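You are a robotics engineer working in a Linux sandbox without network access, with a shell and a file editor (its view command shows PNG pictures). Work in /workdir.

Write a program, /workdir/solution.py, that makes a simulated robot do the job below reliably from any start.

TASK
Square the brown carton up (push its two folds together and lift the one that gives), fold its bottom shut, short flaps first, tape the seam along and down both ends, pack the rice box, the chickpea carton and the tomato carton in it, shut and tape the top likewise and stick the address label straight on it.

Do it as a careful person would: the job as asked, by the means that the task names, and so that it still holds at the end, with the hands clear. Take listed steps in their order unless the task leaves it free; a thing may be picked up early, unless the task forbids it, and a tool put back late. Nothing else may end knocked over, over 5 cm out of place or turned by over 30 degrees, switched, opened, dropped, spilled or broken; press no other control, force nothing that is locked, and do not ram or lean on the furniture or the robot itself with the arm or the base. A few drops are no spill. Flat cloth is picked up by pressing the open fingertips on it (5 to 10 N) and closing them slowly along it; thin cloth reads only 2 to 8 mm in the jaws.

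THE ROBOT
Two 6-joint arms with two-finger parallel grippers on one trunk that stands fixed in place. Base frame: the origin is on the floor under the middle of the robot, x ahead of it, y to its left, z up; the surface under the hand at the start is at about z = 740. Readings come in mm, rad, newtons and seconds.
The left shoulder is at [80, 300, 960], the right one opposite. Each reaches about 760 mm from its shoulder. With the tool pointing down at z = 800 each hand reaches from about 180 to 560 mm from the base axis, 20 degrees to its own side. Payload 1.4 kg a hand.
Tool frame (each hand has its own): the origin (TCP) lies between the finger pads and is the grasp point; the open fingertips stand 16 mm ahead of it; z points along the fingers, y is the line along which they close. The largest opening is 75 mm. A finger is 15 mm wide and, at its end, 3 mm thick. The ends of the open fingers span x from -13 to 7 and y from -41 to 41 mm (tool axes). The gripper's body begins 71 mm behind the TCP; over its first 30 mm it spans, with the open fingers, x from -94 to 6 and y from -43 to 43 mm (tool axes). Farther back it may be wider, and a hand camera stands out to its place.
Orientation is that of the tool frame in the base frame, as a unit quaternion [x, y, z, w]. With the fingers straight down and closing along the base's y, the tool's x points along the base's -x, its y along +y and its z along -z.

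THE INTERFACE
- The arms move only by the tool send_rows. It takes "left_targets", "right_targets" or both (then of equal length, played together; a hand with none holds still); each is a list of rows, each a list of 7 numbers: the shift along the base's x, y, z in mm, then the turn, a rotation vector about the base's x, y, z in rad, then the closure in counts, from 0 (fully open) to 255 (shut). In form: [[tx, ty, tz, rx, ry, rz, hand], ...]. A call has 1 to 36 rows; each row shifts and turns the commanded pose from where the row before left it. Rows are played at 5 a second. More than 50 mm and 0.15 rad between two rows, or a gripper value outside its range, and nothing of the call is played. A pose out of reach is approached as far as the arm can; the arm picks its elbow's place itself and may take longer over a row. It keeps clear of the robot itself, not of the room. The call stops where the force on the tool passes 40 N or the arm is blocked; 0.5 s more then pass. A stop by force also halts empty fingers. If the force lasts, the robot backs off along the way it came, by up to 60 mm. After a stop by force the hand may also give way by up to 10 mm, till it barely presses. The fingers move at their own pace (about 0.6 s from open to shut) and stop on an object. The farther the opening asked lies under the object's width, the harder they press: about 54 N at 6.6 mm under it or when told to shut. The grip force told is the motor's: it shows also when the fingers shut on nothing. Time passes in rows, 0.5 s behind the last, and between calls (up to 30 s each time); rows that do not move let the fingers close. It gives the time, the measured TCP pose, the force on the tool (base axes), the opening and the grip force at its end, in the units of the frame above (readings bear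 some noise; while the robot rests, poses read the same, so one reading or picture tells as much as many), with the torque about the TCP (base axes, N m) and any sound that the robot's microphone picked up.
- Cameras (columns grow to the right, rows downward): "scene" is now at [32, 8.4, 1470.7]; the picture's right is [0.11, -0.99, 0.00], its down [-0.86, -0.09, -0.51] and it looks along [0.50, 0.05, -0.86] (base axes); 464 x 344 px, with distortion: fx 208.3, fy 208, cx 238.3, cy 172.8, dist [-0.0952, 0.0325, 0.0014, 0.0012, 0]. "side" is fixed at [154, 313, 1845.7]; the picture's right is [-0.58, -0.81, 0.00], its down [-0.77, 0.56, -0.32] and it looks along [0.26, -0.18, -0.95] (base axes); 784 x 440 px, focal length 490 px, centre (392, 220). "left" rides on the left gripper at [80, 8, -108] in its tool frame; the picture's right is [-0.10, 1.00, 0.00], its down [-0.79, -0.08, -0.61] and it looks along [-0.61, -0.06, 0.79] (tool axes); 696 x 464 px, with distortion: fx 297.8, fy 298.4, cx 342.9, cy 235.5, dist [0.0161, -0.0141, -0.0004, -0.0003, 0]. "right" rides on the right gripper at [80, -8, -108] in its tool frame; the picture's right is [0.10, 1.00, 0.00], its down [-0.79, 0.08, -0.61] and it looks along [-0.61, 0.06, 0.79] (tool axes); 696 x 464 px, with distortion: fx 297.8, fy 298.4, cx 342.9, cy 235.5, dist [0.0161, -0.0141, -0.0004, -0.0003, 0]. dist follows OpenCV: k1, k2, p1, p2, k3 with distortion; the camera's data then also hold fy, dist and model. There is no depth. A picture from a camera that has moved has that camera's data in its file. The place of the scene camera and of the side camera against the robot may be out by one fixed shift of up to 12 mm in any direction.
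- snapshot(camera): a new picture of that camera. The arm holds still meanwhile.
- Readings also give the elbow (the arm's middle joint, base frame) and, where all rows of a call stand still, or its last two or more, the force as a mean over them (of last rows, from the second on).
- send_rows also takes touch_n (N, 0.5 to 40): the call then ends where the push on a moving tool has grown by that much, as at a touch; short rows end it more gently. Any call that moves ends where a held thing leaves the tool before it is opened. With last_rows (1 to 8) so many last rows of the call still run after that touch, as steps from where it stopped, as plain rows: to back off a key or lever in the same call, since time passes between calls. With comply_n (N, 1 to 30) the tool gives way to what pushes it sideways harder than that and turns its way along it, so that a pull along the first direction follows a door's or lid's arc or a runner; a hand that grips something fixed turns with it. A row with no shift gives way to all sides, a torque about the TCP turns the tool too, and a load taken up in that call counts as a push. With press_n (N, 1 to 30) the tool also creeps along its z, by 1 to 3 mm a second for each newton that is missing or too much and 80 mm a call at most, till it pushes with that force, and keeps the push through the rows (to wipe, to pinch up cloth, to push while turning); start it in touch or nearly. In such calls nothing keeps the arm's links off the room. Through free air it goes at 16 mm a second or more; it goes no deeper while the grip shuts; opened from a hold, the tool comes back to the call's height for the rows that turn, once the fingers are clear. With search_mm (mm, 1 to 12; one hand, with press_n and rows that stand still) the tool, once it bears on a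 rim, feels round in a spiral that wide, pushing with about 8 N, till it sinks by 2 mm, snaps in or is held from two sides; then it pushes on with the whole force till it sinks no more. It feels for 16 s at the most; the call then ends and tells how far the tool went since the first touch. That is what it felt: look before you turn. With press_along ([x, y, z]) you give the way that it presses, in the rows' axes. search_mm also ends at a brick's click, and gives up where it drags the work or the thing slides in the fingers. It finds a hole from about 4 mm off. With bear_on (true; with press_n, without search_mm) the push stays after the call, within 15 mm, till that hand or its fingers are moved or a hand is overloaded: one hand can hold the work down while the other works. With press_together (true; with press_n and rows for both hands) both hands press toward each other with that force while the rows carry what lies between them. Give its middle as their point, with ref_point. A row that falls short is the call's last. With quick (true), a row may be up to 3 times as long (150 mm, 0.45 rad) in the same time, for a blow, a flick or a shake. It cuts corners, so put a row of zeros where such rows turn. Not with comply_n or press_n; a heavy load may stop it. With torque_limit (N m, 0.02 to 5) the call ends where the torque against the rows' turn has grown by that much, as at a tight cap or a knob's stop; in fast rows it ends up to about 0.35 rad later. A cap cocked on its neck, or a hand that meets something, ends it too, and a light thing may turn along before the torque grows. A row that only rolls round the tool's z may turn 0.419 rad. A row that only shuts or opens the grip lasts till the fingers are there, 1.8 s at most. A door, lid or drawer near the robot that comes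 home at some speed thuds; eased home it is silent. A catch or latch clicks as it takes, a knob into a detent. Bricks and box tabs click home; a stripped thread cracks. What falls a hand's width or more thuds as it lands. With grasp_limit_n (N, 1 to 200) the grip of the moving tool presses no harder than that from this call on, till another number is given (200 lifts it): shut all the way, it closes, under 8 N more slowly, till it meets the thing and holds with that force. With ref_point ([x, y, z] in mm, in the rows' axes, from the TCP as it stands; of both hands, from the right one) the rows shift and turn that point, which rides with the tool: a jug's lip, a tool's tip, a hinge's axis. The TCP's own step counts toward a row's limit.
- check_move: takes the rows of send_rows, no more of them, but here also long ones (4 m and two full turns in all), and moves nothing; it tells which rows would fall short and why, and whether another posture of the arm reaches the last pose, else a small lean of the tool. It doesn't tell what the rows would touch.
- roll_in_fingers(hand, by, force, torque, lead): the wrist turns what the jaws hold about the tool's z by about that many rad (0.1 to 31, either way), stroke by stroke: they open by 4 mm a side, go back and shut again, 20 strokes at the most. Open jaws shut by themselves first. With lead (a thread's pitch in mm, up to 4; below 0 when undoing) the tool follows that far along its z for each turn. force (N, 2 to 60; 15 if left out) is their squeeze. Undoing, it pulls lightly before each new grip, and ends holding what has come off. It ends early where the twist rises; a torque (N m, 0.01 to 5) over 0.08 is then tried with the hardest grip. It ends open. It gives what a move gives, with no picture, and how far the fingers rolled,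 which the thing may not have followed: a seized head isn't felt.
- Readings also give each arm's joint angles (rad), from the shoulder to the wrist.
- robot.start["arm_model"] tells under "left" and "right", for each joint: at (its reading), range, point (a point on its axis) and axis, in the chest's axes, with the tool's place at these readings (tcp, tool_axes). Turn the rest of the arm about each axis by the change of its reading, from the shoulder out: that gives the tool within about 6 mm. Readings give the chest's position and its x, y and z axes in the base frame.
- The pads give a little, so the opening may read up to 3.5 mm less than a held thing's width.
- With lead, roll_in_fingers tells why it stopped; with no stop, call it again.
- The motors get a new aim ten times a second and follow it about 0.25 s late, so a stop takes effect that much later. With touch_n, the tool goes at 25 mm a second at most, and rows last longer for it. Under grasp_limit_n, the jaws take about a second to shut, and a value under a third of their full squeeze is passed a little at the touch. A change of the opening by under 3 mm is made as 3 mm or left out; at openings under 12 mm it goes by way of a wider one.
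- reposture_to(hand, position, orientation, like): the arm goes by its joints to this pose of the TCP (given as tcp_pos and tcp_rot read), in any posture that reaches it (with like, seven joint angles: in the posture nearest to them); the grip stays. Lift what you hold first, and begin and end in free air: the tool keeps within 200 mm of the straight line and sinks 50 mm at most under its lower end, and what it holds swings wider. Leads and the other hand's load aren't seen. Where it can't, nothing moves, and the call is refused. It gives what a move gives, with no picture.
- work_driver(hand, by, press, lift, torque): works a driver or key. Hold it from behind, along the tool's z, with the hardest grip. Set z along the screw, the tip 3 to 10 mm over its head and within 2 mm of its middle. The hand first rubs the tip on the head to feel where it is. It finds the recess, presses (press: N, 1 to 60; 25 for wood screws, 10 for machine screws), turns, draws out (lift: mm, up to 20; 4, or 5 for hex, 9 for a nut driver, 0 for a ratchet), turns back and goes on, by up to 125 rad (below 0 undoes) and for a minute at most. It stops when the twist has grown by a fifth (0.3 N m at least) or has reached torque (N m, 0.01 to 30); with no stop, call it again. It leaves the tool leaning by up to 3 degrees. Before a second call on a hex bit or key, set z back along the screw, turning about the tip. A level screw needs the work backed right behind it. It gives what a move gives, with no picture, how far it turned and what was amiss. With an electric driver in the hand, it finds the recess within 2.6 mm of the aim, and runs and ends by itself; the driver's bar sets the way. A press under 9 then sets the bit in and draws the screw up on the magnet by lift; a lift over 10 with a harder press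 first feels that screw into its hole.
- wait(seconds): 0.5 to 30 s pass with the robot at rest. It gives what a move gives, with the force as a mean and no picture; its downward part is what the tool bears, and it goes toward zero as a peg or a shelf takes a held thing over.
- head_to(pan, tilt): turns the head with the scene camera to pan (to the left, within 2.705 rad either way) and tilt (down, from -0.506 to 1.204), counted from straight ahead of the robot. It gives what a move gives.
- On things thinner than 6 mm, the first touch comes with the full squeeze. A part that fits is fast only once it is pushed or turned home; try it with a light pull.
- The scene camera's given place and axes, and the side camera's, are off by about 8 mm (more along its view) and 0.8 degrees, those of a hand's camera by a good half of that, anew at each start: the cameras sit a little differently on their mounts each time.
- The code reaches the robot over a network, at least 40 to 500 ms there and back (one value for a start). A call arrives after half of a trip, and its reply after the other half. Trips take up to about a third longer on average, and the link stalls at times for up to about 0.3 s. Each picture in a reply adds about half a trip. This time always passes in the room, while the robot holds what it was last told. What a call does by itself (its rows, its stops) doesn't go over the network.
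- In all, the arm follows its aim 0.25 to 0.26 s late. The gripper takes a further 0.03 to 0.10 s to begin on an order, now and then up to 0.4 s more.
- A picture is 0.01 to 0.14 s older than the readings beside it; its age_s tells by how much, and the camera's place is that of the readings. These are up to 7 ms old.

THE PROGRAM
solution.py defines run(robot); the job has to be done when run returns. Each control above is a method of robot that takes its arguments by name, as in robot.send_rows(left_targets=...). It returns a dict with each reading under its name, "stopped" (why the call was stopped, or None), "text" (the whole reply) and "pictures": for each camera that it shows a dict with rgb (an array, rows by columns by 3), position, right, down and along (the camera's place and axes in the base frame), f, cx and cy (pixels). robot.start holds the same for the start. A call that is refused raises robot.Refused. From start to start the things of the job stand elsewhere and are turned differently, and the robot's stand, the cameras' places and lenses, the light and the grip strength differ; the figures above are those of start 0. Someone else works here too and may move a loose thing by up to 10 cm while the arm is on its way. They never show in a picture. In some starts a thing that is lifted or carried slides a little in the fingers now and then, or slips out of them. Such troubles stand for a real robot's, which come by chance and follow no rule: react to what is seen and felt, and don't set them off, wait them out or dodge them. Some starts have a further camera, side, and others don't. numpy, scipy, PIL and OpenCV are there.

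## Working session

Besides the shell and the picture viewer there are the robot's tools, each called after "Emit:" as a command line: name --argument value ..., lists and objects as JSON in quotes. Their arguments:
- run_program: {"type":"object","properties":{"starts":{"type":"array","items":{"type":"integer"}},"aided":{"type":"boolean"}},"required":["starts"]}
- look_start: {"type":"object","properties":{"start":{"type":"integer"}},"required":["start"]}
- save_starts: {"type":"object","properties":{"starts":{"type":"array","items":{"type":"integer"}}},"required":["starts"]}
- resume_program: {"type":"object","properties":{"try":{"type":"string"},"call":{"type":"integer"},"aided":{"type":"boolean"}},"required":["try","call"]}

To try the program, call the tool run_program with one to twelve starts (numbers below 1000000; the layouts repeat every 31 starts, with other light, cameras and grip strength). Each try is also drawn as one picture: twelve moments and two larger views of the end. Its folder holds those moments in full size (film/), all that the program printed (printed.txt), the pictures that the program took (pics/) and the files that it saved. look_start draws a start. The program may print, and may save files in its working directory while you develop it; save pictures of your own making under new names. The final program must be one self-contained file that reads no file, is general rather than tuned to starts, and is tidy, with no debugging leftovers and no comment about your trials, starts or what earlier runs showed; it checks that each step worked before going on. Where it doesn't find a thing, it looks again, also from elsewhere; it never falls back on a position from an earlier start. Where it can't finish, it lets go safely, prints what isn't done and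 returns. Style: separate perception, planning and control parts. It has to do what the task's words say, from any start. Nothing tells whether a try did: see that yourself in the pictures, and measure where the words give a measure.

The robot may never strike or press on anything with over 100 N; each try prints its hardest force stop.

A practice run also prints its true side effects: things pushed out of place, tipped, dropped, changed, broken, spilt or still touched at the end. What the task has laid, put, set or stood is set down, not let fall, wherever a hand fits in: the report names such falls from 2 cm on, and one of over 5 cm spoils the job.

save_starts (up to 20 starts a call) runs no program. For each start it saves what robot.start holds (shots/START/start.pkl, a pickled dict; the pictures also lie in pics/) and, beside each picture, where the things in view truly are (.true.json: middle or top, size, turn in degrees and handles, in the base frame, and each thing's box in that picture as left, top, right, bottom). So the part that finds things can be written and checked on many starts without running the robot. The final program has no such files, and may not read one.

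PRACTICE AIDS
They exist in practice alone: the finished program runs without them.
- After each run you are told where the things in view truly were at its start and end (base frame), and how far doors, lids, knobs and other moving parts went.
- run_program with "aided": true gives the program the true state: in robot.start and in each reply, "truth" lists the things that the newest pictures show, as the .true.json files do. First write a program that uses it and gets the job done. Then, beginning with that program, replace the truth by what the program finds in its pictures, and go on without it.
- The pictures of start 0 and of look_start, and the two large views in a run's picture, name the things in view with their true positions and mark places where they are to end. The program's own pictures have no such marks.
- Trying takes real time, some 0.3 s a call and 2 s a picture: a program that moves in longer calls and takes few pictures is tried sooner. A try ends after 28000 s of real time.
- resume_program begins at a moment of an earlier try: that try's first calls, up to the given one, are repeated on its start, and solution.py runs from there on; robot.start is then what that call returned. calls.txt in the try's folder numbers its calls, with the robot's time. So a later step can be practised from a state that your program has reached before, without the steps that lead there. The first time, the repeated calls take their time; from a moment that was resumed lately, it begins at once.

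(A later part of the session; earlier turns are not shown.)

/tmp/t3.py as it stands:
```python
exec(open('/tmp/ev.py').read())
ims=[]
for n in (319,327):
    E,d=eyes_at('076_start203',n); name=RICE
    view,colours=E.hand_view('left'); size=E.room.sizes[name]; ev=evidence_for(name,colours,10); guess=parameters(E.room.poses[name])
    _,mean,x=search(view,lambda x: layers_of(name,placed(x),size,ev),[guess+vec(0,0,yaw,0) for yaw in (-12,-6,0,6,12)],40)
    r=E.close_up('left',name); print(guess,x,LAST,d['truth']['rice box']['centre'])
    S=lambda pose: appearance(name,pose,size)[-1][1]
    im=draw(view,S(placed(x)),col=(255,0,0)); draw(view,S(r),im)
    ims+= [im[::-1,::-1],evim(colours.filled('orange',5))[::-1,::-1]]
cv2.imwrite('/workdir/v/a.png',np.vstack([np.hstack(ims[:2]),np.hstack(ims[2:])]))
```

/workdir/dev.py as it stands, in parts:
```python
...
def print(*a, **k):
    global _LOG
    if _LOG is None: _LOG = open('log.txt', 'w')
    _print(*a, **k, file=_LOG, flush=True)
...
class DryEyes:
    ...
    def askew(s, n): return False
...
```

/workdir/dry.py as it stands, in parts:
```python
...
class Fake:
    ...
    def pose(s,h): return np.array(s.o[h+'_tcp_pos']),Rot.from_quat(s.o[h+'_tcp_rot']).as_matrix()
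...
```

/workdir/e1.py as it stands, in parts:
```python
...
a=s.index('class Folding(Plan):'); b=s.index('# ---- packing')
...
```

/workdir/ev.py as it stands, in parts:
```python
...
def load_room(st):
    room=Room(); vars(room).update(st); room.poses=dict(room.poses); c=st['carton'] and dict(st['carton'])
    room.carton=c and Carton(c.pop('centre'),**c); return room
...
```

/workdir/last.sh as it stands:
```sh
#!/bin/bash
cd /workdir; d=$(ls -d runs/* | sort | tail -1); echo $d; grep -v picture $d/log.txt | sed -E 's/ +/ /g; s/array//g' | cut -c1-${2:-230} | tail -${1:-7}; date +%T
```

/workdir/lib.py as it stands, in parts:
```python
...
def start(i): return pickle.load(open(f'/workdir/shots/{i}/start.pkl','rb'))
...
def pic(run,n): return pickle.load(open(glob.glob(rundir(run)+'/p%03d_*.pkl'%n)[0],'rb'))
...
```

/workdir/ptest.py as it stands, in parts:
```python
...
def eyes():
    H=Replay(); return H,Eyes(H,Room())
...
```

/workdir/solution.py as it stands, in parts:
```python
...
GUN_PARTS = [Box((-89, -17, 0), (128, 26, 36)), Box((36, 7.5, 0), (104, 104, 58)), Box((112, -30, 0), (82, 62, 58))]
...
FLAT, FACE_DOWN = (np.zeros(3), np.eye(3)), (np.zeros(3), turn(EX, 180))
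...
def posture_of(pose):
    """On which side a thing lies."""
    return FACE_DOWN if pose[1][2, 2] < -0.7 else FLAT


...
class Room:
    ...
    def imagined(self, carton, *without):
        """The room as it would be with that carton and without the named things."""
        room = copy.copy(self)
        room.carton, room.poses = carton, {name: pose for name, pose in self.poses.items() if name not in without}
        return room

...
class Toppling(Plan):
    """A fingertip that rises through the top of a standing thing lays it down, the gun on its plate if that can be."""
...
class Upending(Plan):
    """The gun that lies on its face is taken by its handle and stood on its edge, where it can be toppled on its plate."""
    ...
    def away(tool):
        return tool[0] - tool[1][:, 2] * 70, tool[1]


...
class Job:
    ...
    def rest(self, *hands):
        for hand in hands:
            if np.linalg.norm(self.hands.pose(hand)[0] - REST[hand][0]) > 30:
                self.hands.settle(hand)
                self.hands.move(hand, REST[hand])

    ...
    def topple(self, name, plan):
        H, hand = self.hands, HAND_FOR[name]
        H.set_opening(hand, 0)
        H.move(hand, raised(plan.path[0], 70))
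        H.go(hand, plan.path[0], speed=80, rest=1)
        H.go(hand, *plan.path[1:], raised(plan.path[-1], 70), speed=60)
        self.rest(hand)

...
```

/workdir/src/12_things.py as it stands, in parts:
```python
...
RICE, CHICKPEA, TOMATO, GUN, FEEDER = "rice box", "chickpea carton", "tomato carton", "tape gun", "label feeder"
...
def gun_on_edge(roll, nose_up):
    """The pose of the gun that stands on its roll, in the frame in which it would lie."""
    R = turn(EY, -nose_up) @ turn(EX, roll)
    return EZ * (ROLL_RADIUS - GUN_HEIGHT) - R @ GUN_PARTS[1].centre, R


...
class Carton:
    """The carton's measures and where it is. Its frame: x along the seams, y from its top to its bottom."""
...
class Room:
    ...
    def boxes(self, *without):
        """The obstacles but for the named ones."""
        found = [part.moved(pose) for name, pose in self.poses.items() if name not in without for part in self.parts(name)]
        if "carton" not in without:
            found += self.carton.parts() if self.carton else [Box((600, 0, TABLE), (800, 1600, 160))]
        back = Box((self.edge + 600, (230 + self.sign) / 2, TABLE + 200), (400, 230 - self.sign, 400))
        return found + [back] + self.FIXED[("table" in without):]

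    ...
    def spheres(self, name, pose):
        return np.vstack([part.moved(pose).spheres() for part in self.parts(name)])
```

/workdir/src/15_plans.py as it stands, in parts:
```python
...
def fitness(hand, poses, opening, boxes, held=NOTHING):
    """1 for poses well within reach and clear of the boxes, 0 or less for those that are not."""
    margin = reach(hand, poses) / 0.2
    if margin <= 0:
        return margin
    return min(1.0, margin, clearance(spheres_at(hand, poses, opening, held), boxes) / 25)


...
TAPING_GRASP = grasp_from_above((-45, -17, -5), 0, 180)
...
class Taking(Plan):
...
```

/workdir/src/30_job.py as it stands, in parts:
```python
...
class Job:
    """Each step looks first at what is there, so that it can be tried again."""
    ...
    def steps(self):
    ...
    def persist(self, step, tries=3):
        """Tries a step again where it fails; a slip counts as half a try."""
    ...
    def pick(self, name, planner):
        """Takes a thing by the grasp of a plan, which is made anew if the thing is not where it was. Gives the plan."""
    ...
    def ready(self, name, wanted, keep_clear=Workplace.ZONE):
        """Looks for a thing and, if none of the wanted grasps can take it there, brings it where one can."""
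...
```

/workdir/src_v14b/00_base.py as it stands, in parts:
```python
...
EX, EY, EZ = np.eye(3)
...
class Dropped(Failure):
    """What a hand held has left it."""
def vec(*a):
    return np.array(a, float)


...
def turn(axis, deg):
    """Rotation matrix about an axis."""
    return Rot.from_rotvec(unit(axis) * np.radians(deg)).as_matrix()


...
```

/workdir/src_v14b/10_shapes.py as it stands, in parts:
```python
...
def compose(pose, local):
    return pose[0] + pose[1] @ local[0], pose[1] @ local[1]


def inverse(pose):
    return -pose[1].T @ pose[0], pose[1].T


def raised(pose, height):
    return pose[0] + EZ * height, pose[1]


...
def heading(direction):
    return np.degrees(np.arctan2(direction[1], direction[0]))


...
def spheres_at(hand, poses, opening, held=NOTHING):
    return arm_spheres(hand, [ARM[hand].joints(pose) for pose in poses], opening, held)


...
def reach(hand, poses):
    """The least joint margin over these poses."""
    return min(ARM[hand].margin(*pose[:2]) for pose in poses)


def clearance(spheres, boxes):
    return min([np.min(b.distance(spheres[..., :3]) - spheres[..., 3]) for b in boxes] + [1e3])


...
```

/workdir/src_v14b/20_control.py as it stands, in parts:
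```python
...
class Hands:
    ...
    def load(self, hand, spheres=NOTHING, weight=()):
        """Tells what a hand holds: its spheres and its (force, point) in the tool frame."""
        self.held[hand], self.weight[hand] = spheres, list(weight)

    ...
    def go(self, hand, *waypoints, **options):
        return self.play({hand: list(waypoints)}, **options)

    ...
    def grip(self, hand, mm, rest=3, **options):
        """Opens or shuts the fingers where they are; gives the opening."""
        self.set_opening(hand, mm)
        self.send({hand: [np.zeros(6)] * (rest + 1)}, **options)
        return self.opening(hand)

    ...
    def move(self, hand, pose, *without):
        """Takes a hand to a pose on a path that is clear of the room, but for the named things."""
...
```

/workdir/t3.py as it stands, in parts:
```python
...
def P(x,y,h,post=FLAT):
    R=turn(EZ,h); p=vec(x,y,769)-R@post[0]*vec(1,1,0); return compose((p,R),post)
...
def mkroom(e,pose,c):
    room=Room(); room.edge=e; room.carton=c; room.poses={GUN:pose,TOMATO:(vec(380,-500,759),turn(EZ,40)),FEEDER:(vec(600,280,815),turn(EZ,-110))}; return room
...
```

```bash
cd /workdir; for s in 410 420; do grep -A40 "=== FLIP" runs/105_start$s/log.txt | grep -v picture | cut -c1-200 | head -20; done
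```

```text
=== FLIP
   saw tape [ 462 -612   34] [0.84, 0.8, 1616.41] ERR [ 2.   3.2 -0. ] 2
   saw tape [ 463 -611   33] [0.8, 0.74, 1137.58] ERR [ 2.8  4.3 -0. ] 1
    plan Up 0
!!! Failure('no way found for up')
   C=0 tip 0 [427.6  39.8] 118.5   (8739 0.90 0.95)  
   saw tape [ 462 -612   34] [0.84, 0.8, 1610.75] ERR [ 1.8  3.2 -0. ] 2
   saw tape [ 463 -611   33] [0.8, 0.73, 1138.99] ERR [ 2.6  4.2 -0. ] 1
    plan Up 0
!!! Failure('no way found for up')
   C=0 tip 0 [427.7  39.8] 118.5   (8733 0.90 0.94)  
   saw tape [ 462 -612   34] [0.84, 0.78, 1604.8] ERR [ 2.1  3.4 -0. ] 2
   saw tape [ 462 -611   33] [0.81, 0.74, 1150.4] ERR [ 2.4  4.2 -0. ] 1
    plan Up 0
!!! Failure('no way found for up')
!!!  persist
    return step()
  File "solution.py", line 2948, in <lambda>
    print('=== FLIP'); J.persist(lambda: flip(J)); print('=== RECOVER'); J.fallen.add(GUN); J.persist(J.let_go)
                                         ~~~~^^^
=== FLIP
   saw tape [ 460 -653   14] [0.76, 0.73, 1319.29] ERR [ 2.8  8.  -0. ] 0
    plan Up 0
!!! Failure('no way found for up')
   C=0 tip 0 [433.6   8.6] 87.8   (7273 0.88 0.90)  
   saw tape [ 460 -653   14] [0.76, 0.73, 1318.19] ERR [ 2.8  8.  -0. ] 0
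    plan Up 0
!!! Failure('no way found for up')
   C=0 tip 0 [433.6   8.7] 87.8   (7269 0.88 0.90)  
   saw tape [ 460 -653   14] [0.76, 0.73, 1319.81] ERR [ 2.9  8.  -0. ] 0
    plan Up 0
!!! Failure('no way found for up')
!!!  persist
    return step()
  File "solution.py", line 2948, in <lambda>
    print('=== FLIP'); J.persist(lambda: flip(J)); print('=== RECOVER'); J.fallen.add(GUN); J.persist(J.let_go)
                                         ~~~~^^^
  File "solution.py", line 2939, in flip
    plan=J.pick(GUN,Up); tool=compose(plan.place,plan.grasp)
  File "solution.py", line 2028, in pick
```

```bash
cd /workdir; cat > e_a.py <<'E'
def drop_pose(room,xy,roll,nose,height,heads):
    for r in (0,20,40,60):
      for h in heads:
        for dx,dy in ((0,0),(-r,0),(0,r),(0,-r),(r,0)):
            place=compose((vec(xy[0]+dx,xy[1]+dy,769+height),turn(EZ,h)),gun_on_edge(roll,nose))
            tool=compose(place,TAPING_GRASP)
            if fitness('right',[tool],60,room.boxes(GUN),room.spheres(GUN,inverse(TAPING_GRASP)))>0.3: return tool
DROPS=[((560,-520),125,-10,70,(90,80,70,60,100,50,110)),((640,-540),90,-15,50,(88,78,68,58,98)),((600,-450),120,-40,110,(80,70,90,60)),((560,-420),90,-75,150,(95,85,75))]
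def drop(J,k):
    room,H=J.room,J.hands
    J.ready(GUN,[TAPING_GRASP]); J.pick(GUN,lambda: Taking(room,GUN,TAPING_GRASP))
    tool=drop_pose(room,*DROPS[k]); H.move('right',tool); H.go('right',tool,rest=1); H.grip('right',60)
    H.load('right'); raise Dropped('on purpose')
def exp(robot):
    J=Job(robot); steps(J,0,0); room=J.room
    if robot.start['head_pan'] if 0 else 0: pass
    for k in range(4):
        print('=== DROP',k)
        try: drop(J,k)
        except Dropped as e: print('!!!',e)
        print('=== RECOVER'); J.persist(J.let_go)
    print('=== USE'); J.persist(lambda: J.ready(GUN,[TAPING_GRASP])); print('=== END')
E
cat > t5.py <<'E'
exec(open('/workdir/t3.py').read().split("if __name__")[0]); exec(open('e_a.py').read())
for e in (230,280,360):
    room=mkroom(e,P(450,-620,20),Carton((450,30),90,flat=True)); room.sign=-250; room.poses[TOMATO]=(vec(e+90,-480,759),turn(EZ,90)); room.poses.pop(GUN)
    for D in DROPS:
        t=drop_pose(room,*D); print(e,t and (t[0].round(),t[1][:,2].round(2)))
E
python3 t5.py
```

```text
230 None
230 None
230 None
230 None
280 None
280 None
280 None
280 None
360 None
360 None
360 None
360 None
```

```bash
cd /workdir; python3 - <<'E'
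s=open('e_a.py').read()
import re
s=re.sub(r'DROPS=.*\n',"DROPS=[((540,-520),-125,-10,80,(62,80,50,90,40,100)),((620,-540),90,-15,50,(-110,-120,-100,-130,-90)),((600,-450),120,-40,110,(-100,-110,-90,-120)),((560,-420),90,-75,150,(-85,-95,-105))]\n",s)
s=s.replace("    if robot.start['head_pan'] if 0 else 0: pass\n","")
open('e_a.py','w').write(s)
E
python3 t5.py
```

```text
230 None
230 (array([ 654., -462.,  842.]), array([ 0.9, -0.3, -0. ]))
230 None
230 (array([ 561., -375., 1017.]), array([ 1. ,  0.1, -0. ]))
280 None
280 (array([ 654., -462.,  842.]), array([ 0.9, -0.3, -0. ]))
280 (array([ 691., -394.,  943.]), array([ 0.6, -0.7,  0.4]))
280 (array([ 561., -375., 1017.]), array([ 1. ,  0.1, -0. ]))
360 None
360 (array([ 654., -462.,  842.]), array([ 0.9, -0.3, -0. ]))
360 (array([ 691., -394.,  943.]), array([ 0.6, -0.7,  0.4]))
360 (array([ 561., -375., 1017.]), array([ 1. ,  0.1, -0. ]))
```

```bash
cd /workdir; python3 - <<'E'
s=open('e_a.py').read()
import re
s=re.sub(r'DROPS=.*\n',"DROPS=[((590,-540),-88,-5,14,(62,70,50,80,40,90)),((620,-540),90,-15,50,(-110,-120,-100,-130,-90)),((560,-420),90,-75,150,(-85,-95,-105))]\n",s)
s=s.replace("for k in range(4):","for k in range(3):").replace("""        print('=== RECOVER')""","""        if k<2:
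            H=J.hands; room.poses[GUN]=compose(H.pose('right'),inverse(TAPING_GRASP)); H.go('right',Upending.away(H.pose('right')),speed=40); J.rest('right')
            if J.eyes.askew(GUN) and posture_of(room.poses[GUN]) is FLAT:
                p,R=room.poses[GUN]; c=p+R@GUN_PARTS[1].centre; T=turn(EZ,180); im=room.imagined(room.carton); im.poses[GUN]=(c+T@(p-c),T@R)
                print('=== TO FACE'); J.topple(GUN,Toppling(im,GUN))
        print('=== RECOVER')""")
open('e_a.py','w').write(s)
E
python3 t5.py; cat src/*.py dev.py e_a.py > solution.py; python3 -m py_compile solution.py; cat dry.py | head -30
```

```text
230 (array([ 558., -612.,  840.]), array([ 0.9, -0.5, -0. ]))
230 (array([ 654., -462.,  842.]), array([ 0.9, -0.3, -0. ]))
230 (array([ 561., -375., 1017.]), array([ 1. ,  0.1, -0. ]))
280 (array([ 558., -612.,  840.]), array([ 0.9, -0.5, -0. ]))
280 (array([ 654., -462.,  842.]), array([ 0.9, -0.3, -0. ]))
280 (array([ 561., -375., 1017.]), array([ 1. ,  0.1, -0. ]))
360 (array([ 558., -612.,  840.]), array([ 0.9, -0.5, -0. ]))
360 (array([ 654., -462.,  842.]), array([ 0.9, -0.3, -0. ]))
360 (array([ 561., -375., 1017.]), array([ 1. ,  0.1, -0. ]))
# kinematic dry run of solution.py
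import sys,os,pickle,json,glob,numpy as np
src=open('/tmp/dry_solution.py').read()
D='/tmp/dry'+sys.argv[1]; os.makedirs(D,exist_ok=True); os.chdir(D)
G={'__name__':'sol'}; exec(compile(src,'solution.py','exec'),G)
Rot=G['Rot']; Box=G['Box']; turn=G['turn']; EZ=G['EZ']; vec=G['vec']
def truth(i):
    T={}
    for f in glob.glob(f'/workdir/shots/{i}/pics/*.true.json'):
        for t in json.load(open(f))['things']: T[t['name']]=t
    return T
class Fake:
    class Refused(Exception): pass
    def __init__(s,i,state=None):
        s.start=pickle.load(open(f'/workdir/shots/{i}/start.pkl','rb')); s.T=truth(i); s.start['truth']=list(s.T.values())
        if 'red tape gun' not in s.T or 'brown carton' not in s.T:
            o=truth(20 if i!=29 else i)
            if 'red tape gun' not in s.T: s.T['red tape gun']=dict(o['red tape gun'],centre=[520,-260,769.]); s.start['truth']=list(s.T.values())
        if state: s.start.update(state)
        for o in os.environ.get('OBS','').split():
            n,v=o.split(':'); v=[float(x) for x in v.split(',')]
            for k,t in s.T.items():
                if n in k: t['centre'][:2]=v[:2]; t['yaw']=v[2]
        s.o={k:v for k,v in s.start.items() if k not in('pictures',)}; s.n=0; s.floor={}
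        s.M={h:G['ArmModel'](h) for h in G['HANDS']}; T=s.T
        s.obs={n[:4]:Box(T[n]['centre'],T[n]['size'],T[n]['yaw']) for n in('rice box','chickpea carton','tomato carton')}
        l=T['address label']; Rl=turn(EZ,l['yaw']); s.obs['feeder']=Box(np.array(l['centre'])+Rl[:,1]*26-EZ*38,[120,118,75],l['yaw'])
        if 'red tape gun' in T:
            g=T['red tape gun']; Rg=turn(EZ,g['yaw']); gc=np.array(g['centre'])
            s.obs['roll']=Box(gc+Rg@vec(36,7.5,0),[100,100,58],Rg); s.obs['handle']=Box(gc+Rg@vec(-89,-17,0),[128,24,36],Rg)
```

Emit:
run_program --starts '[410,416,420,430]' --aided true

```text
start 410: the program ran to its end; ended at 114 s after 47 calls; force stops 0; side effects: none; picture: runs/106_start410/film.png
truly, at the start (base frame, mm): brown carton middle [425.0, 41.0, 742.0], turned -62.0 degrees; rice box middle [390.0, 379.0, 760.0], turned 98.0 degrees; brown carton inside top [386.0, 20.0, 828.0], turned -62.0 degrees; chickpea carton middle [382.0, 233.0, 761.0], turned 11.0 degrees; tomato carton middle [361.0, -480.0, 759.0], turned -93.0 degrees; address label middle [583.0, 266.0, 815.0], turned -81.0 degrees; brown carton left bottom flap middle [329.0, 30.0, 749.0], turned to 0.0 degrees (shut 90.0, open 0.0); brown carton front bottom flap middle [342.0, -2.0, 742.0], turned to 0.0 degrees (shut 90.0, open 0.0); brown carton back bottom flap middle [421.0, -153.0, 752.0], turned to 0.0 degrees (shut 90.0, open 0.0); brown carton left wall middle [409.0, 72.0, 749.0], turned to 2.0 degrees (shut 90.0, open 0.0); brown carton back wall middle [504.0, -109.0, 752.0], turned to 178.0 degrees (shut 90.0, open 0.0); brown carton left top flap middle [488.0, 114.0, 749.0], turned to 0.0 degrees (shut 90.0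, open 0.0); brown carton front top flap middle [508.0, 85.0, 742.0], turned to 0.0 degrees (shut 90.0, open 0.0); brown carton back top flap middle [587.0, -66.0, 752.0], turned to 0.0 degrees (shut 90.0, open 0.0); label feeder middle [609.0, 270.0, 777.0], turned -81.0 degrees; red tape gun middle [543.0, -302.0, 769.0], turned -1.0 degrees
truly, at the end (base frame, mm): brown carton middle [425.0, 41.0, 742.0], turned -62.0 degrees; rice box middle [390.0, 379.0, 760.0], turned 98.0 degrees; brown carton inside top [386.0, 20.0, 828.0], turned -62.0 degrees; chickpea carton middle [382.0, 233.0, 761.0], turned 11.0 degrees; tomato carton middle [361.0, -480.0, 759.0], turned -93.0 degrees; address label middle [583.0, 266.0, 815.0], turned -81.0 degrees; red tape gun middle [327.0, -698.0, 781.0], turned 21.0 degrees
truly, parts that move: brown carton left bottom flap turns from 90 (shut) to 0 (open) degrees: 0 at the start, 0 to 0 on the way, 0 at the end; brown carton front bottom flap turns from 90 (shut) to 0 (open) degrees: 0 at the start, 0 to 0 on the way, 0 at the end; brown carton back bottom flap turns from 90 (shut) to 0 (open) degrees: 0 at the start, 0 to 0 on the way, 0 at the end; brown carton left wall turns from 90 (shut) to 0 (open) degrees: 2 at the start, 2 to 2 on the way, 2 at the end; brown carton back wall turns from 90 (shut) to 0 (open) degrees: 178 at the start, 178 to 178 on the way, 178 at the end; brown carton left top flap turns from 90 (shut) to 0 (open) degrees: 0 at the start, 0 to 0 on the way, 0 at the end; brown carton front top flap turns from 90 (shut) to 0 (open) degrees: 0 at the start, 0 to 0 on the way, 0 at the end; brown carton back top flap turns from 90 (shut) to 0 (open) degrees: 0 at the start, 0 to 0 on the way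, 0 at the end

start 416: the program ran to its end; ended at 205 s after 83 calls; force stops 0; side effects: none; picture: runs/106_start416/film.png
truly, at the start (base frame, mm): brown carton middle [517.0, 27.0, 742.0], turned -90.0 degrees; rice box middle [477.0, 326.0, 760.0], turned -51.0 degrees; brown carton inside top [472.0, 27.0, 828.0], turned -90.0 degrees; chickpea carton middle [527.0, 207.0, 761.0], turned 175.0 degrees; tomato carton middle [520.0, -559.0, 759.0], turned 117.0 degrees; address label middle [734.0, 218.0, 815.0], turned -55.0 degrees; brown carton back bottom flap middle [422.0, -143.0, 752.0], turned to 0.0 degrees (shut 90.0, open 0.0); brown carton front bottom flap middle [423.0, 27.0, 742.0], turned to 0.0 degrees (shut 90.0, open 0.0); brown carton back wall middle [516.0, -143.0, 752.0], turned to 178.0 degrees (shut 90.0, open 0.0); brown carton left bottom flap middle [427.0, 62.0, 749.0], turned to 0.0 degrees (shut 90.0, open 0.0); brown carton left wall middle [517.0, 62.0, 749.0], turned to 2.0 degrees (shut 90.0, open 0.0); brown carton back top flap middle [610.0, -144.0, 752.0], turned to 0.0 degrees (shut 90.0, open 0.0); brown carton front top flap middle [611.0, 26.0, 742.0], turned to 0.0 degrees (shut 90.0, open 0.0); brown carton left top flap middle [607.0, 61.0, 749.0], turned to 0.0 degrees (shut 90.0, open 0.0); red tape gun middle [584.0, -359.0, 769.0], turned -11.0 degrees
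truly, at the end (base frame, mm): brown carton middle [517.0, 27.0, 742.0], turned -90.0 degrees; rice box middle [477.0, 326.0, 760.0], turned -51.0 degrees; brown carton inside top [472.0, 27.0, 828.0], turned -90.0 degrees; chickpea carton middle [527.0, 207.0, 761.0], turned 175.0 degrees; tomato carton middle [520.0, -559.0, 759.0], turned 117.0 degrees; address label middle [734.0, 218.0, 815.0], turned -55.0 degrees
truly, parts that move: brown carton back bottom flap turns from 90 (shut) to 0 (open) degrees: 0 at the start, 0 to 0 on the way, 0 at the end; brown carton front bottom flap turns from 90 (shut) to 0 (open) degrees: 0 at the start, 0 to 0 on the way, 0 at the end; brown carton back wall turns from 90 (shut) to 0 (open) degrees: 178 at the start, 178 to 178 on the way, 178 at the end; brown carton left bottom flap turns from 90 (shut) to 0 (open) degrees: 0 at the start, 0 to 0 on the way, 0 at the end; brown carton left wall turns from 90 (shut) to 0 (open) degrees: 2 at the start, 2 to 2 on the way, 2 at the end; brown carton back top flap turns from 90 (shut) to 0 (open) degrees: 0 at the start, 0 to 0 on the way, 0 at the end; brown carton front top flap turns from 90 (shut) to 0 (open) degrees: 0 at the start, 0 to 0 on the way, 0 at the end; brown carton left top flap turns from 90 (shut) to 0 (open) degrees: 0 at the start, 0 to 0 on the way, 0 at the end

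start 420: the program ran to its end; ended at 130 s after 57 calls; force stops 0; side effects: none; picture: runs/106_start420/film.png
truly, at the start (base frame, mm): brown carton middle [431.0, 8.0, 742.0], turned -93.0 degrees; rice box middle [438.0, 331.0, 760.0], turned 9.0 degrees; brown carton inside top [386.0, 10.0, 828.0], turned -93.0 degrees; chickpea carton middle [378.0, 179.0, 761.0], turned -3.0 degrees; tomato carton middle [423.0, -521.0, 759.0], turned -170.0 degrees; address label middle [618.0, 220.0, 815.0], turned -95.0 degrees; brown carton left bottom flap middle [343.0, 48.0, 749.0], turned to 0.0 degrees (shut 90.0, open 0.0); brown carton left wall middle [433.0, 43.0, 749.0], turned to 2.0 degrees (shut 90.0, open 0.0); brown carton back bottom flap middle [328.0, -156.0, 752.0], turned to 0.0 degrees (shut 90.0, open 0.0); brown carton front bottom flap middle [337.0, 13.0, 742.0], turned to 0.0 degrees (shut 90.0, open 0.0); brown carton left top flap middle [523.0, 38.0, 749.0], turned to 0.0 degrees (shut 90.0, open 0.0); brown carton back wall middle [422.0, -162.0, 752.0], turned to 178.0 degrees (shut 90.0, open 0.0); brown carton front top flap middle [525.0, 3.0, 742.0], turned to 0.0 degrees (shut 90.0, open 0.0); label feeder middle [643.0, 218.0, 777.0], turned -95.0 degrees; brown carton back top flap middle [515.0, -167.0, 752.0], turned to 0.0 degrees (shut 90.0, open 0.0); red tape gun middle [471.0, -356.0, 769.0], turned 12.0 degrees
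truly, at the end (base frame, mm): brown carton middle [431.0, 9.0, 742.0], turned -93.0 degrees; rice box middle [438.0, 331.0, 760.0], turned 9.0 degrees; brown carton inside top [386.0, 11.0, 828.0], turned -93.0 degrees; chickpea carton middle [378.0, 179.0, 761.0], turned -3.0 degrees; tomato carton middle [420.0, -498.0, 759.0], turned -178.0 degrees; address label middle [618.0, 220.0, 815.0], turned -95.0 degrees; red tape gun middle [288.0, -651.0, 766.0], turned 18.0 degrees
truly, parts that move: brown carton left bottom flap turns from 90 (shut) to 0 (open) degrees: 0 at the start, 0 to 0 on the way, 0 at the end; brown carton left wall turns from 90 (shut) to 0 (open) degrees: 2 at the start, 2 to 2 on the way, 2 at the end; brown carton back bottom flap turns from 90 (shut) to 0 (open) degrees: 0 at the start, 0 to 0 on the way, 0 at the end; brown carton front bottom flap turns from 90 (shut) to 0 (open) degrees: 0 at the start, 0 to 0 on the way, 0 at the end; brown carton left top flap turns from 90 (shut) to 0 (open) degrees: 0 at the start, 0 to 0 on the way, 0 at the end; brown carton back wall turns from 90 (shut) to 0 (open) degrees: 178 at the start, 178 to 178 on the way, 178 at the end; brown carton front top flap turns from 90 (shut) to 0 (open) degrees: 0 at the start, 0 to 0 on the way, 0 at the end; brown carton back top flap turns from 90 (shut) to 0 (open) degrees: 0 at the start, 0 to 0 on the way, 0 at the end

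start 430: the program ran to its end; ended at 114 s after 56 calls; force stops 0; side effects: kit gun on the floor; picture: runs/106_start430/film.png
truly, at the start (base frame, mm): brown carton middle [445.0, 70.0, 742.0], turned -96.0 degrees; rice box middle [494.0, 433.0, 760.0], turned -75.0 degrees; brown carton inside top [400.0, 74.0, 828.0], turned -96.0 degrees; chickpea carton middle [436.0, 277.0, 761.0], turned -101.0 degrees; tomato carton middle [357.0, -454.0, 759.0], turned -117.0 degrees; address label middle [571.0, 268.0, 815.0], turned -101.0 degrees; brown carton back bottom flap middle [335.0, -90.0, 752.0], turned to 0.0 degrees (shut 90.0, open 0.0); brown carton back wall middle [428.0, -99.0, 752.0], turned to 178.0 degrees (shut 90.0, open 0.0); brown carton front bottom flap middle [351.0, 79.0, 742.0], turned to 0.0 degrees (shut 90.0, open 0.0); brown carton left bottom flap middle [358.0, 114.0, 749.0], turned to 0.0 degrees (shut 90.0, open 0.0); brown carton left wall middle [448.0, 105.0, 749.0], turned to 2.0 degrees (shut 90.0, open 0.0); brown carton back top flap middle [521.0, -108.0, 752.0], turned to 0.0 degrees (shut 90.0, open 0.0); brown carton front top flap middle [538.0, 61.0, 742.0], turned to 0.0 degrees (shut 90.0, open 0.0); brown carton left top flap middle [537.0, 96.0, 749.0], turned to 0.0 degrees (shut 90.0, open 0.0); red tape gun middle [500.0, -306.0, 769.0], turned -1.0 degrees
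truly, at the end (base frame, mm): brown carton middle [445.0, 70.0, 742.0], turned -96.0 degrees; rice box middle [494.0, 433.0, 760.0], turned -75.0 degrees; brown carton inside top [400.0, 74.0, 828.0], turned -96.0 degrees; chickpea carton middle [436.0, 277.0, 761.0], turned -101.0 degrees; tomato carton middle [358.0, -454.0, 759.0], turned -117.0 degrees; address label middle [571.0, 268.0, 815.0], turned -101.0 degrees
truly, parts that move: brown carton back bottom flap turns from 90 (shut) to 0 (open) degrees: 0 at the start, 0 to 0 on the way, 0 at the end; brown carton back wall turns from 90 (shut) to 0 (open) degrees: 178 at the start, 178 to 178 on the way, 178 at the end; brown carton front bottom flap turns from 90 (shut) to 0 (open) degrees: 0 at the start, 0 to 0 on the way, 0 at the end; brown carton left bottom flap turns from 90 (shut) to 0 (open) degrees: 0 at the start, 0 to 0 on the way, 0 at the end; brown carton left wall turns from 90 (shut) to 0 (open) degrees: 2 at the start, 2 to 2 on the way, 2 at the end; brown carton back top flap turns from 90 (shut) to 0 (open) degrees: 0 at the start, 0 to 0 on the way, 0 at the end; brown carton front top flap turns from 90 (shut) to 0 (open) degrees: 0 at the start, 0 to 0 on the way, 0 at the end; brown carton left top flap turns from 90 (shut) to 0 (open) degrees: 0 at the start, 0 to 0 on the way, 0 at the end
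```

```bash
cd /workdir; for s in 410 416 420 430; do echo; echo "#### $s"; grep -E "===|!!!|askew|plan (Top|Up|Fet|Park)|rests|table felt|Error" runs/106_start$s/log.txt | sed -E 's/ +/ /g' | cut -c1-110 | tr '\n' '|'; done
```

```text
#### 410
=== MARK 0 step 0 find the things t 0|=== MARK 6 step 1 end t 9|=== DROP 0| plan Parking 1.0| table felt 1.5| rests -2.4999919640299595| table felt 4.8|!!! on purpose|=== RECOVER|=== DROP 1|!!! n run|
#### 416
=== MARK 0 step 0 find the things t 0|=== MARK 6 step 1 end t 8|=== DROP 0| plan Parking 0.67| table felt -6.1| rests 6.100007762066298| plan Parking 0.67| plan Parking 0.67| table felt -4.8| rests 5.800006110008098| plan Parking 0.67| plan Parking 0.67| table felt -5.1| rests 6.4000081497642896| plan Parking 0.67| plan Parking 0.67| table felt -4.9| rests 6.30000918801511|!!! Traceback (most recent call last):|
#### 420
=== MARK 0 step 0 find the things t 0|=== MARK 6 step 1 end t 7|=== DROP 0| plan Parking 0.86| table felt 0.9| rests -1.5999890760338076| table felt 4.0|!!! on purpose|=== TO FACE|=== RECOVER|=== DROP 1|!!! Traceback (most recent call last):|
#### 430
=== MARK 0 step 0 find the things t 0|=== MARK 6 step 1 end t 7|=== DROP 0| plan Parking 1.0| table felt -0.1| rests -3.299993008943602| table felt 1.4|!!! on purpose|=== TO FACE|=== RECOVER|=== DROP 1|!!! Traceback (most recent call last):|
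```

```bash
cd /workdir; grep -A28 "=== DROP 0" runs/106_start416/log.txt | tail -3 | cut -c1-150; tail -4 runs/106_start416/log.txt | cut -c1-200; for s in 410 420; do echo "### $s"; grep -B5 -A32 "on purpose" runs/106_start$s/log.txt | sed -E 's/ +/ /g' | cut -c1-130 | grep -v "picture\|File\|~~"; done; python3 - <<'E'
import cv2,glob,numpy as np
ims=[]
for s in (410,420,430):
    L=open(f'runs/106_start{s}/log.txt').read().split('on purpose')[1]
    import re
    ns=re.findall(r'(\d+) picture scene',L)[:3]
    row=[cv2.imread(glob.glob(f'runs/106_start{s}/p{int(n):03d}_*.jpg')[0]) for n in ns]
    ims.append(np.hstack(row))
cv2.imwrite('v/a.png',np.vstack(ims))
E
```

```text
 24 t 62.0 | r [428 -411 841] e[-0.4 -1.  1.4] r[0 0 -1] F[0 -1 0] o59.9 
 25 picture right
   saw tape [ 575 -445  -14] [0.76, 0.97] ERR [ 15.  -18.6  14.5] -2
  File "solution.py", line 2184, in ready
    raise Failure("the %s cannot be taken" % name)
<run_path>.Failure: the tape gun cannot be taken

### 410
 31 t 64.8 | r [513 -536 764] e[-0.4 -0.7 -2.1] r[0 0 0] F[2 -1 0] o22.1 
 32 t 66.5 | r [518 -532 840] e[-4.2 -6.3 -7. ] r[-2 1 0] F[3 -1 -4] o22.1 
 33 t 70.7 | r [560 -613 864] e[-1.2 -0.9 -21. ] r[0 4 -1] F[0 0 -3] o22.1 
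 34 t 72.0 | r [560 -613 864] e[-1.9 0.1 -21.2] r[0 4 -1] F[1 0 -4] o22.1 
 35 t 73.9 | r [560 -613 864] e[-1.3 0.3 -12.6] r[1 2 0] F[1 -1 -2] o59.9 
!!! on purpose
 36 t 76.0 | r [527 -593 849] e[0. 0. 0.] r[0 0 0] F[1 -1 -2] o59.9 right OUT: row 6 (row 6: joint 4 at its end; short by 6.0 mm a
 37 t 84.4 | r [135 -565 990] e[-1.5 -3. 5.3] r[0 -1 1] F[0 -1 0] o59.9 
 saw tape [ 323 -680 18] [0.37, 0.58, 454.61] ERR [ -4.4 17.6 -12. ] -2
 saw tape [ 360 -682 19] [0.65, 0.0, 740.58] ERR [ 33.4 15.8 -12. ] -2
 saw tape [ 364 -683 22] [0.9, 0.0, 1162.37] ERR [ 37. 14.6 -12. ] 1
 saw tape [ 362 -683 21] [0.91, 0.0, 1159.85] ERR [ 34.6 14.6 -12. ] 0
 saw tape [ 362 -684 17] [0.91, -0.0, 1164.26] ERR [ 35. 14.4 -12. ] -4
 saw tape [ 352 -734 69] [0.24, 0.0, 223.64] ERR [ 24.5 -36.4 -12. ] 48
=== RECOVER
 saw tape [ 329 -689 35] [0.36, 0.58, 443.46] ERR [ 1.9 9.3 -12. ] 14
 saw tape [ 360 -682 19] [0.65, 0.0, 741.6] ERR [ 33.4 15.8 -12. ] -2
 saw tape [ 364 -683 22] [0.91, 0.0, 1165.19] ERR [ 37. 14.6 -12. ] 1
 saw tape [ 362 -683 21] [0.91, 0.0, 1162.79] ERR [ 34.6 14.6 -12. ] 0
 saw tape [ 362 -684 17] [0.91, -0.0, 1164.77] ERR [ 35. 14.4 -12. ] -4
 saw tape [ 352 -734 69] [0.23, 0.0, 221.85] ERR [ 24.5 -36.4 -12. ] 48
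 saw tape [ 326 -683 24] [0.33, 0.58, 308.44] ERR [ -1.3 14.8 -12. ] 3
=== DROP 1
 saw tape [ 323 -679 15] [0.34, 0.6, 311.78] ERR [ -4.4 19.4 -12. ] -5
 plan Taking 1.0
 44 t108.4 | r [284 -707 839] e[1.6 -1.3 0.2] r[0 0 0] F[0 0 1] o59.9 
 saw tape [ 379 -684 15] [0.24, 0.28] ERR [52.2 14.1 2.1] -6
 46 t113.0 | r [135 -565 990] e[-0.9 2.4 -0.9] r[0 0 0] F[1 -1 1] o59.9 
 saw tape [ 319 -664 -8] [0.34, 0.6, 306.42] ERR [ -8.4 33.8 -12. ] -28
 plan Taking -0.37
!!! n run
 try: exp(robot)
### 420
 32 t 63.9 | r [550 -510 843] e[-1.3 6.7 -4.8] r[2 1 0] F[-3 2 -4] o22.0 
 33 t 72.3 | r [645 -670 1100] e[-0.5 -0.5 -24.3] r[2 5 0] F[1 0 -3] o22.0 
 34 t 75.7 | r [560 -613 864] e[0. 1.7 -21.3] r[0 5 0] F[0 0 -4] o22.0 
 35 t 76.7 | r [560 -613 864] e[-2.7 0.3 -22.9] r[1 5 0] F[-1 -1 -5] o22.0 
 36 t 78.2 | r [560 -613 864] e[-2. 0.7 -13.7] r[1 2 0] F[0 1 -1] o60.0 
!!! on purpose
 37 t 80.0 | r [527 -597 850] e[0. 0. 0.] r[0 0 0] F[0 1 -2] o60.0 right OUT: row 6 (row 6: joint 4 at its end; short by 8.0 mm an
 38 t 88.1 | r [135 -565 990] e[2. 0.1 5.8] r[0 -1 0] F[0 0 0] o60.0 
 saw tape [ 401 -642 39] [0.38, 0.61, 453.65] ERR [ -5.6 15.6 -20. ] 1
 saw tape [ 445 -627 48] [0.78, 0.55, 669.29] ERR [ 37.5 31.1 -20. ] 10
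 saw tape [ 457 -623 39] [0.83, 0.7, 994.99] ERR [ 50.2 34.6 -20. ] 0
 saw tape [ 450 -629 11] [0.66, 0.59, 809.85] ERR [ 42.7 29.2 -20. ] -26
 saw tape [ 402 -637 -20] [0.37, 0.52, 427.61] ERR [ -4.6 21.3 -20. ] -57
 saw tape [ 464 -728 -1] [0.52, 0.55, 414.47] ERR [ 56.7 -70. -20. ] -38
=== TO FACE
 41 t100.7 | r [494 -670 893] e[-1.2 -0.5 -0.6] r[0 0 0] F[-3 2 -1] o0.0 
 42 t102.4 | r [494 -670 823] e[1.6 0.8 2.7] r[0 0 0] F[2 -2 0] o0.0 
 43 t107.0 | r [416 -572 933] e[-1.3 -0.5 0.7] r[0 1 0] F[0 0 -1] o0.0 
 44 t111.8 | r [135 -565 990] e[-0.6 -0.1 0.4] r[-1 0 0] F[1 -1 1] o0.0 
=== RECOVER
 saw tape [ 866 -868 -124] [0.02, 0.0, 9.26] ERR [ 577.7 -217.4 3. ] -142
 saw tape [ 331 -669 16] [0.12, 0.0, 104.74] ERR [ 43.1 -17.7 3. ] -2
 saw tape [ 480 -631 -60] [0.07, -0.17, 45.39] ERR [192. 20.1 3. ] -77
 saw tape [ 448 -580 -57] [0.11, -0.05, 56.86] ERR [159.9 70.6 3. ] -75
 saw tape [ 405 -504 -53] [0.16, 0.22, 43.01] ERR [117.2 147.1 3. ] -70
 saw tape [ 292 -644 11] [0.36, 0.0, 309.72] ERR [3.5 7. 3. ] -7
 saw tape [ 853 -929 104] [0.04, 0.0, 20.12] ERR [ 565.5 -278.3 3. ] 86
 saw tape [ 257 -673 103] [0.02, 0.0, 12.56] ERR [-31.4 -22.3 3. ] 85
 saw tape [ 517 -532 -32] [0.2, 0.29, 94.09] ERR [228.5 118.5 3. ] -49
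=== DROP 1
 saw tape [ 873 -899 154] [0.04, -0.0, 20.3] ERR [ 585.3 -247.7 3. ] 136
```

View /workdir/v/a.png

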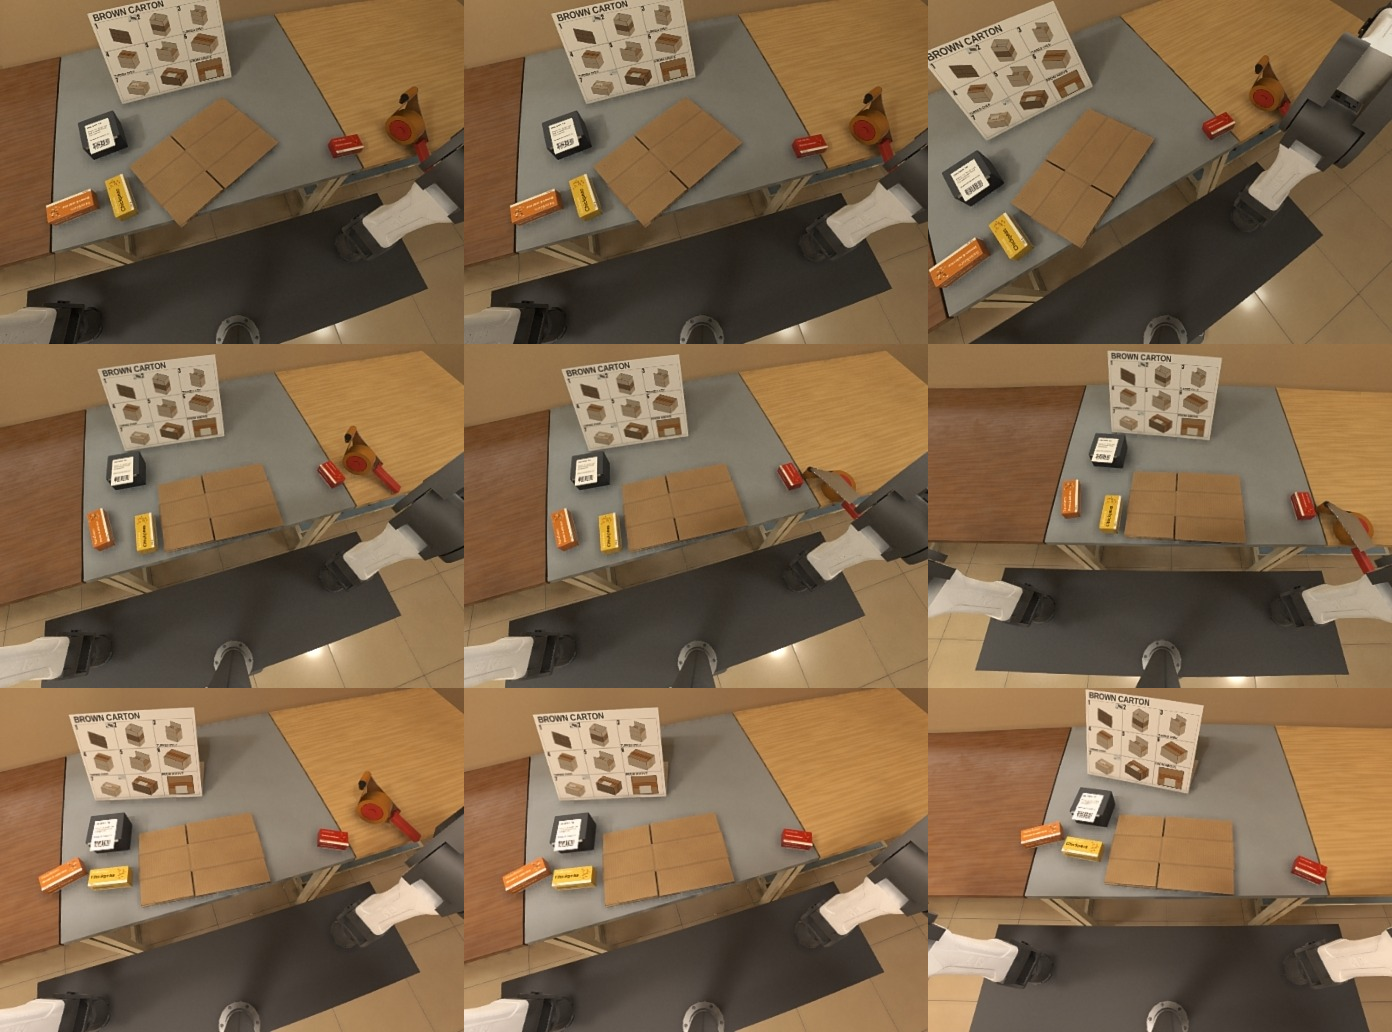

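```bash
cd /workdir; grep -A1 "picture scene" runs/106_start416/log.txt | grep "saw tape" | cut -c1-100; cat > t6.py <<'E'
exec(open('/workdir/ev.py').read())
import re
L=open('runs/106_start416/log.txt').read(); ns=[int(n) for n in re.findall(r'(\d+) picture scene',L)]
for n in ns[2:7]:
    d=pic('106_start416',n); room=load_room(d['room']); 
    if GUN not in room.poses: continue
    pose=room.poses[GUN]; tool=compose(pose,TAPING_GRASP); ps=[tool,raised(tool,60)]
    print(n,room.edge,room.sign,pose[0],round(heading(pose[1][:,0])),'reach',round(reach('right',ps)/0.2,2),[round(clearance(spheres_at('right',ps,75),[b])) for b in room.boxes(GUN,'table','carton')])
E
python3 t6.py
```

```text
   saw tape [ 576 -349  -10] [0.53, 0.56, 504.42] 
   saw tape [ 553 -414   -9] [0.52, 0.55, 536.53] 
   saw tape [ 553 -414   -9] [0.52, 0.55, 538.08] 
   saw tape [ 555 -413   -9] [0.51, 0.52, 523.74] 
   saw tape [ 555 -413   -9] [0.51, 0.52, 523.36] 
   saw tape [ 556 -414   -9] [0.52, 0.52, 534.82] 
   saw tape [ 556 -414   -9] [0.52, 0.53, 536.31] 
   saw tape [ 557 -415  -10] [0.52, 0.53, 536.87] 
23 362.0 -321.0 [ 580. -440.  769.] -15 reach -5.22 [495, 490, 592, 506, 23, 163, 211, 350, 594, 159]
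27 362.0 -321.0 [ 552.7 -414.5  769. ] -9 reach -4.82 [487, 480, 571, 489, 41, 191, 220, 329, 585, 161]
43 362.0 -321.0 [ 580. -440.  769.] -15 reach -5.22 [495, 490, 592, 506, 23, 163, 211, 350, 594, 159]
47 362.0 -321.0 [ 555.4 -412.8  769. ] -9 reach -4.84 [484, 478, 569, 487, 41, 189, 220, 330, 585, 161]
63 362.0 -321.0 [ 580. -440.  769.] -15 reach -5.22 [495, 490, 592, 506, 23, 163, 211, 350, 594, 159]
```

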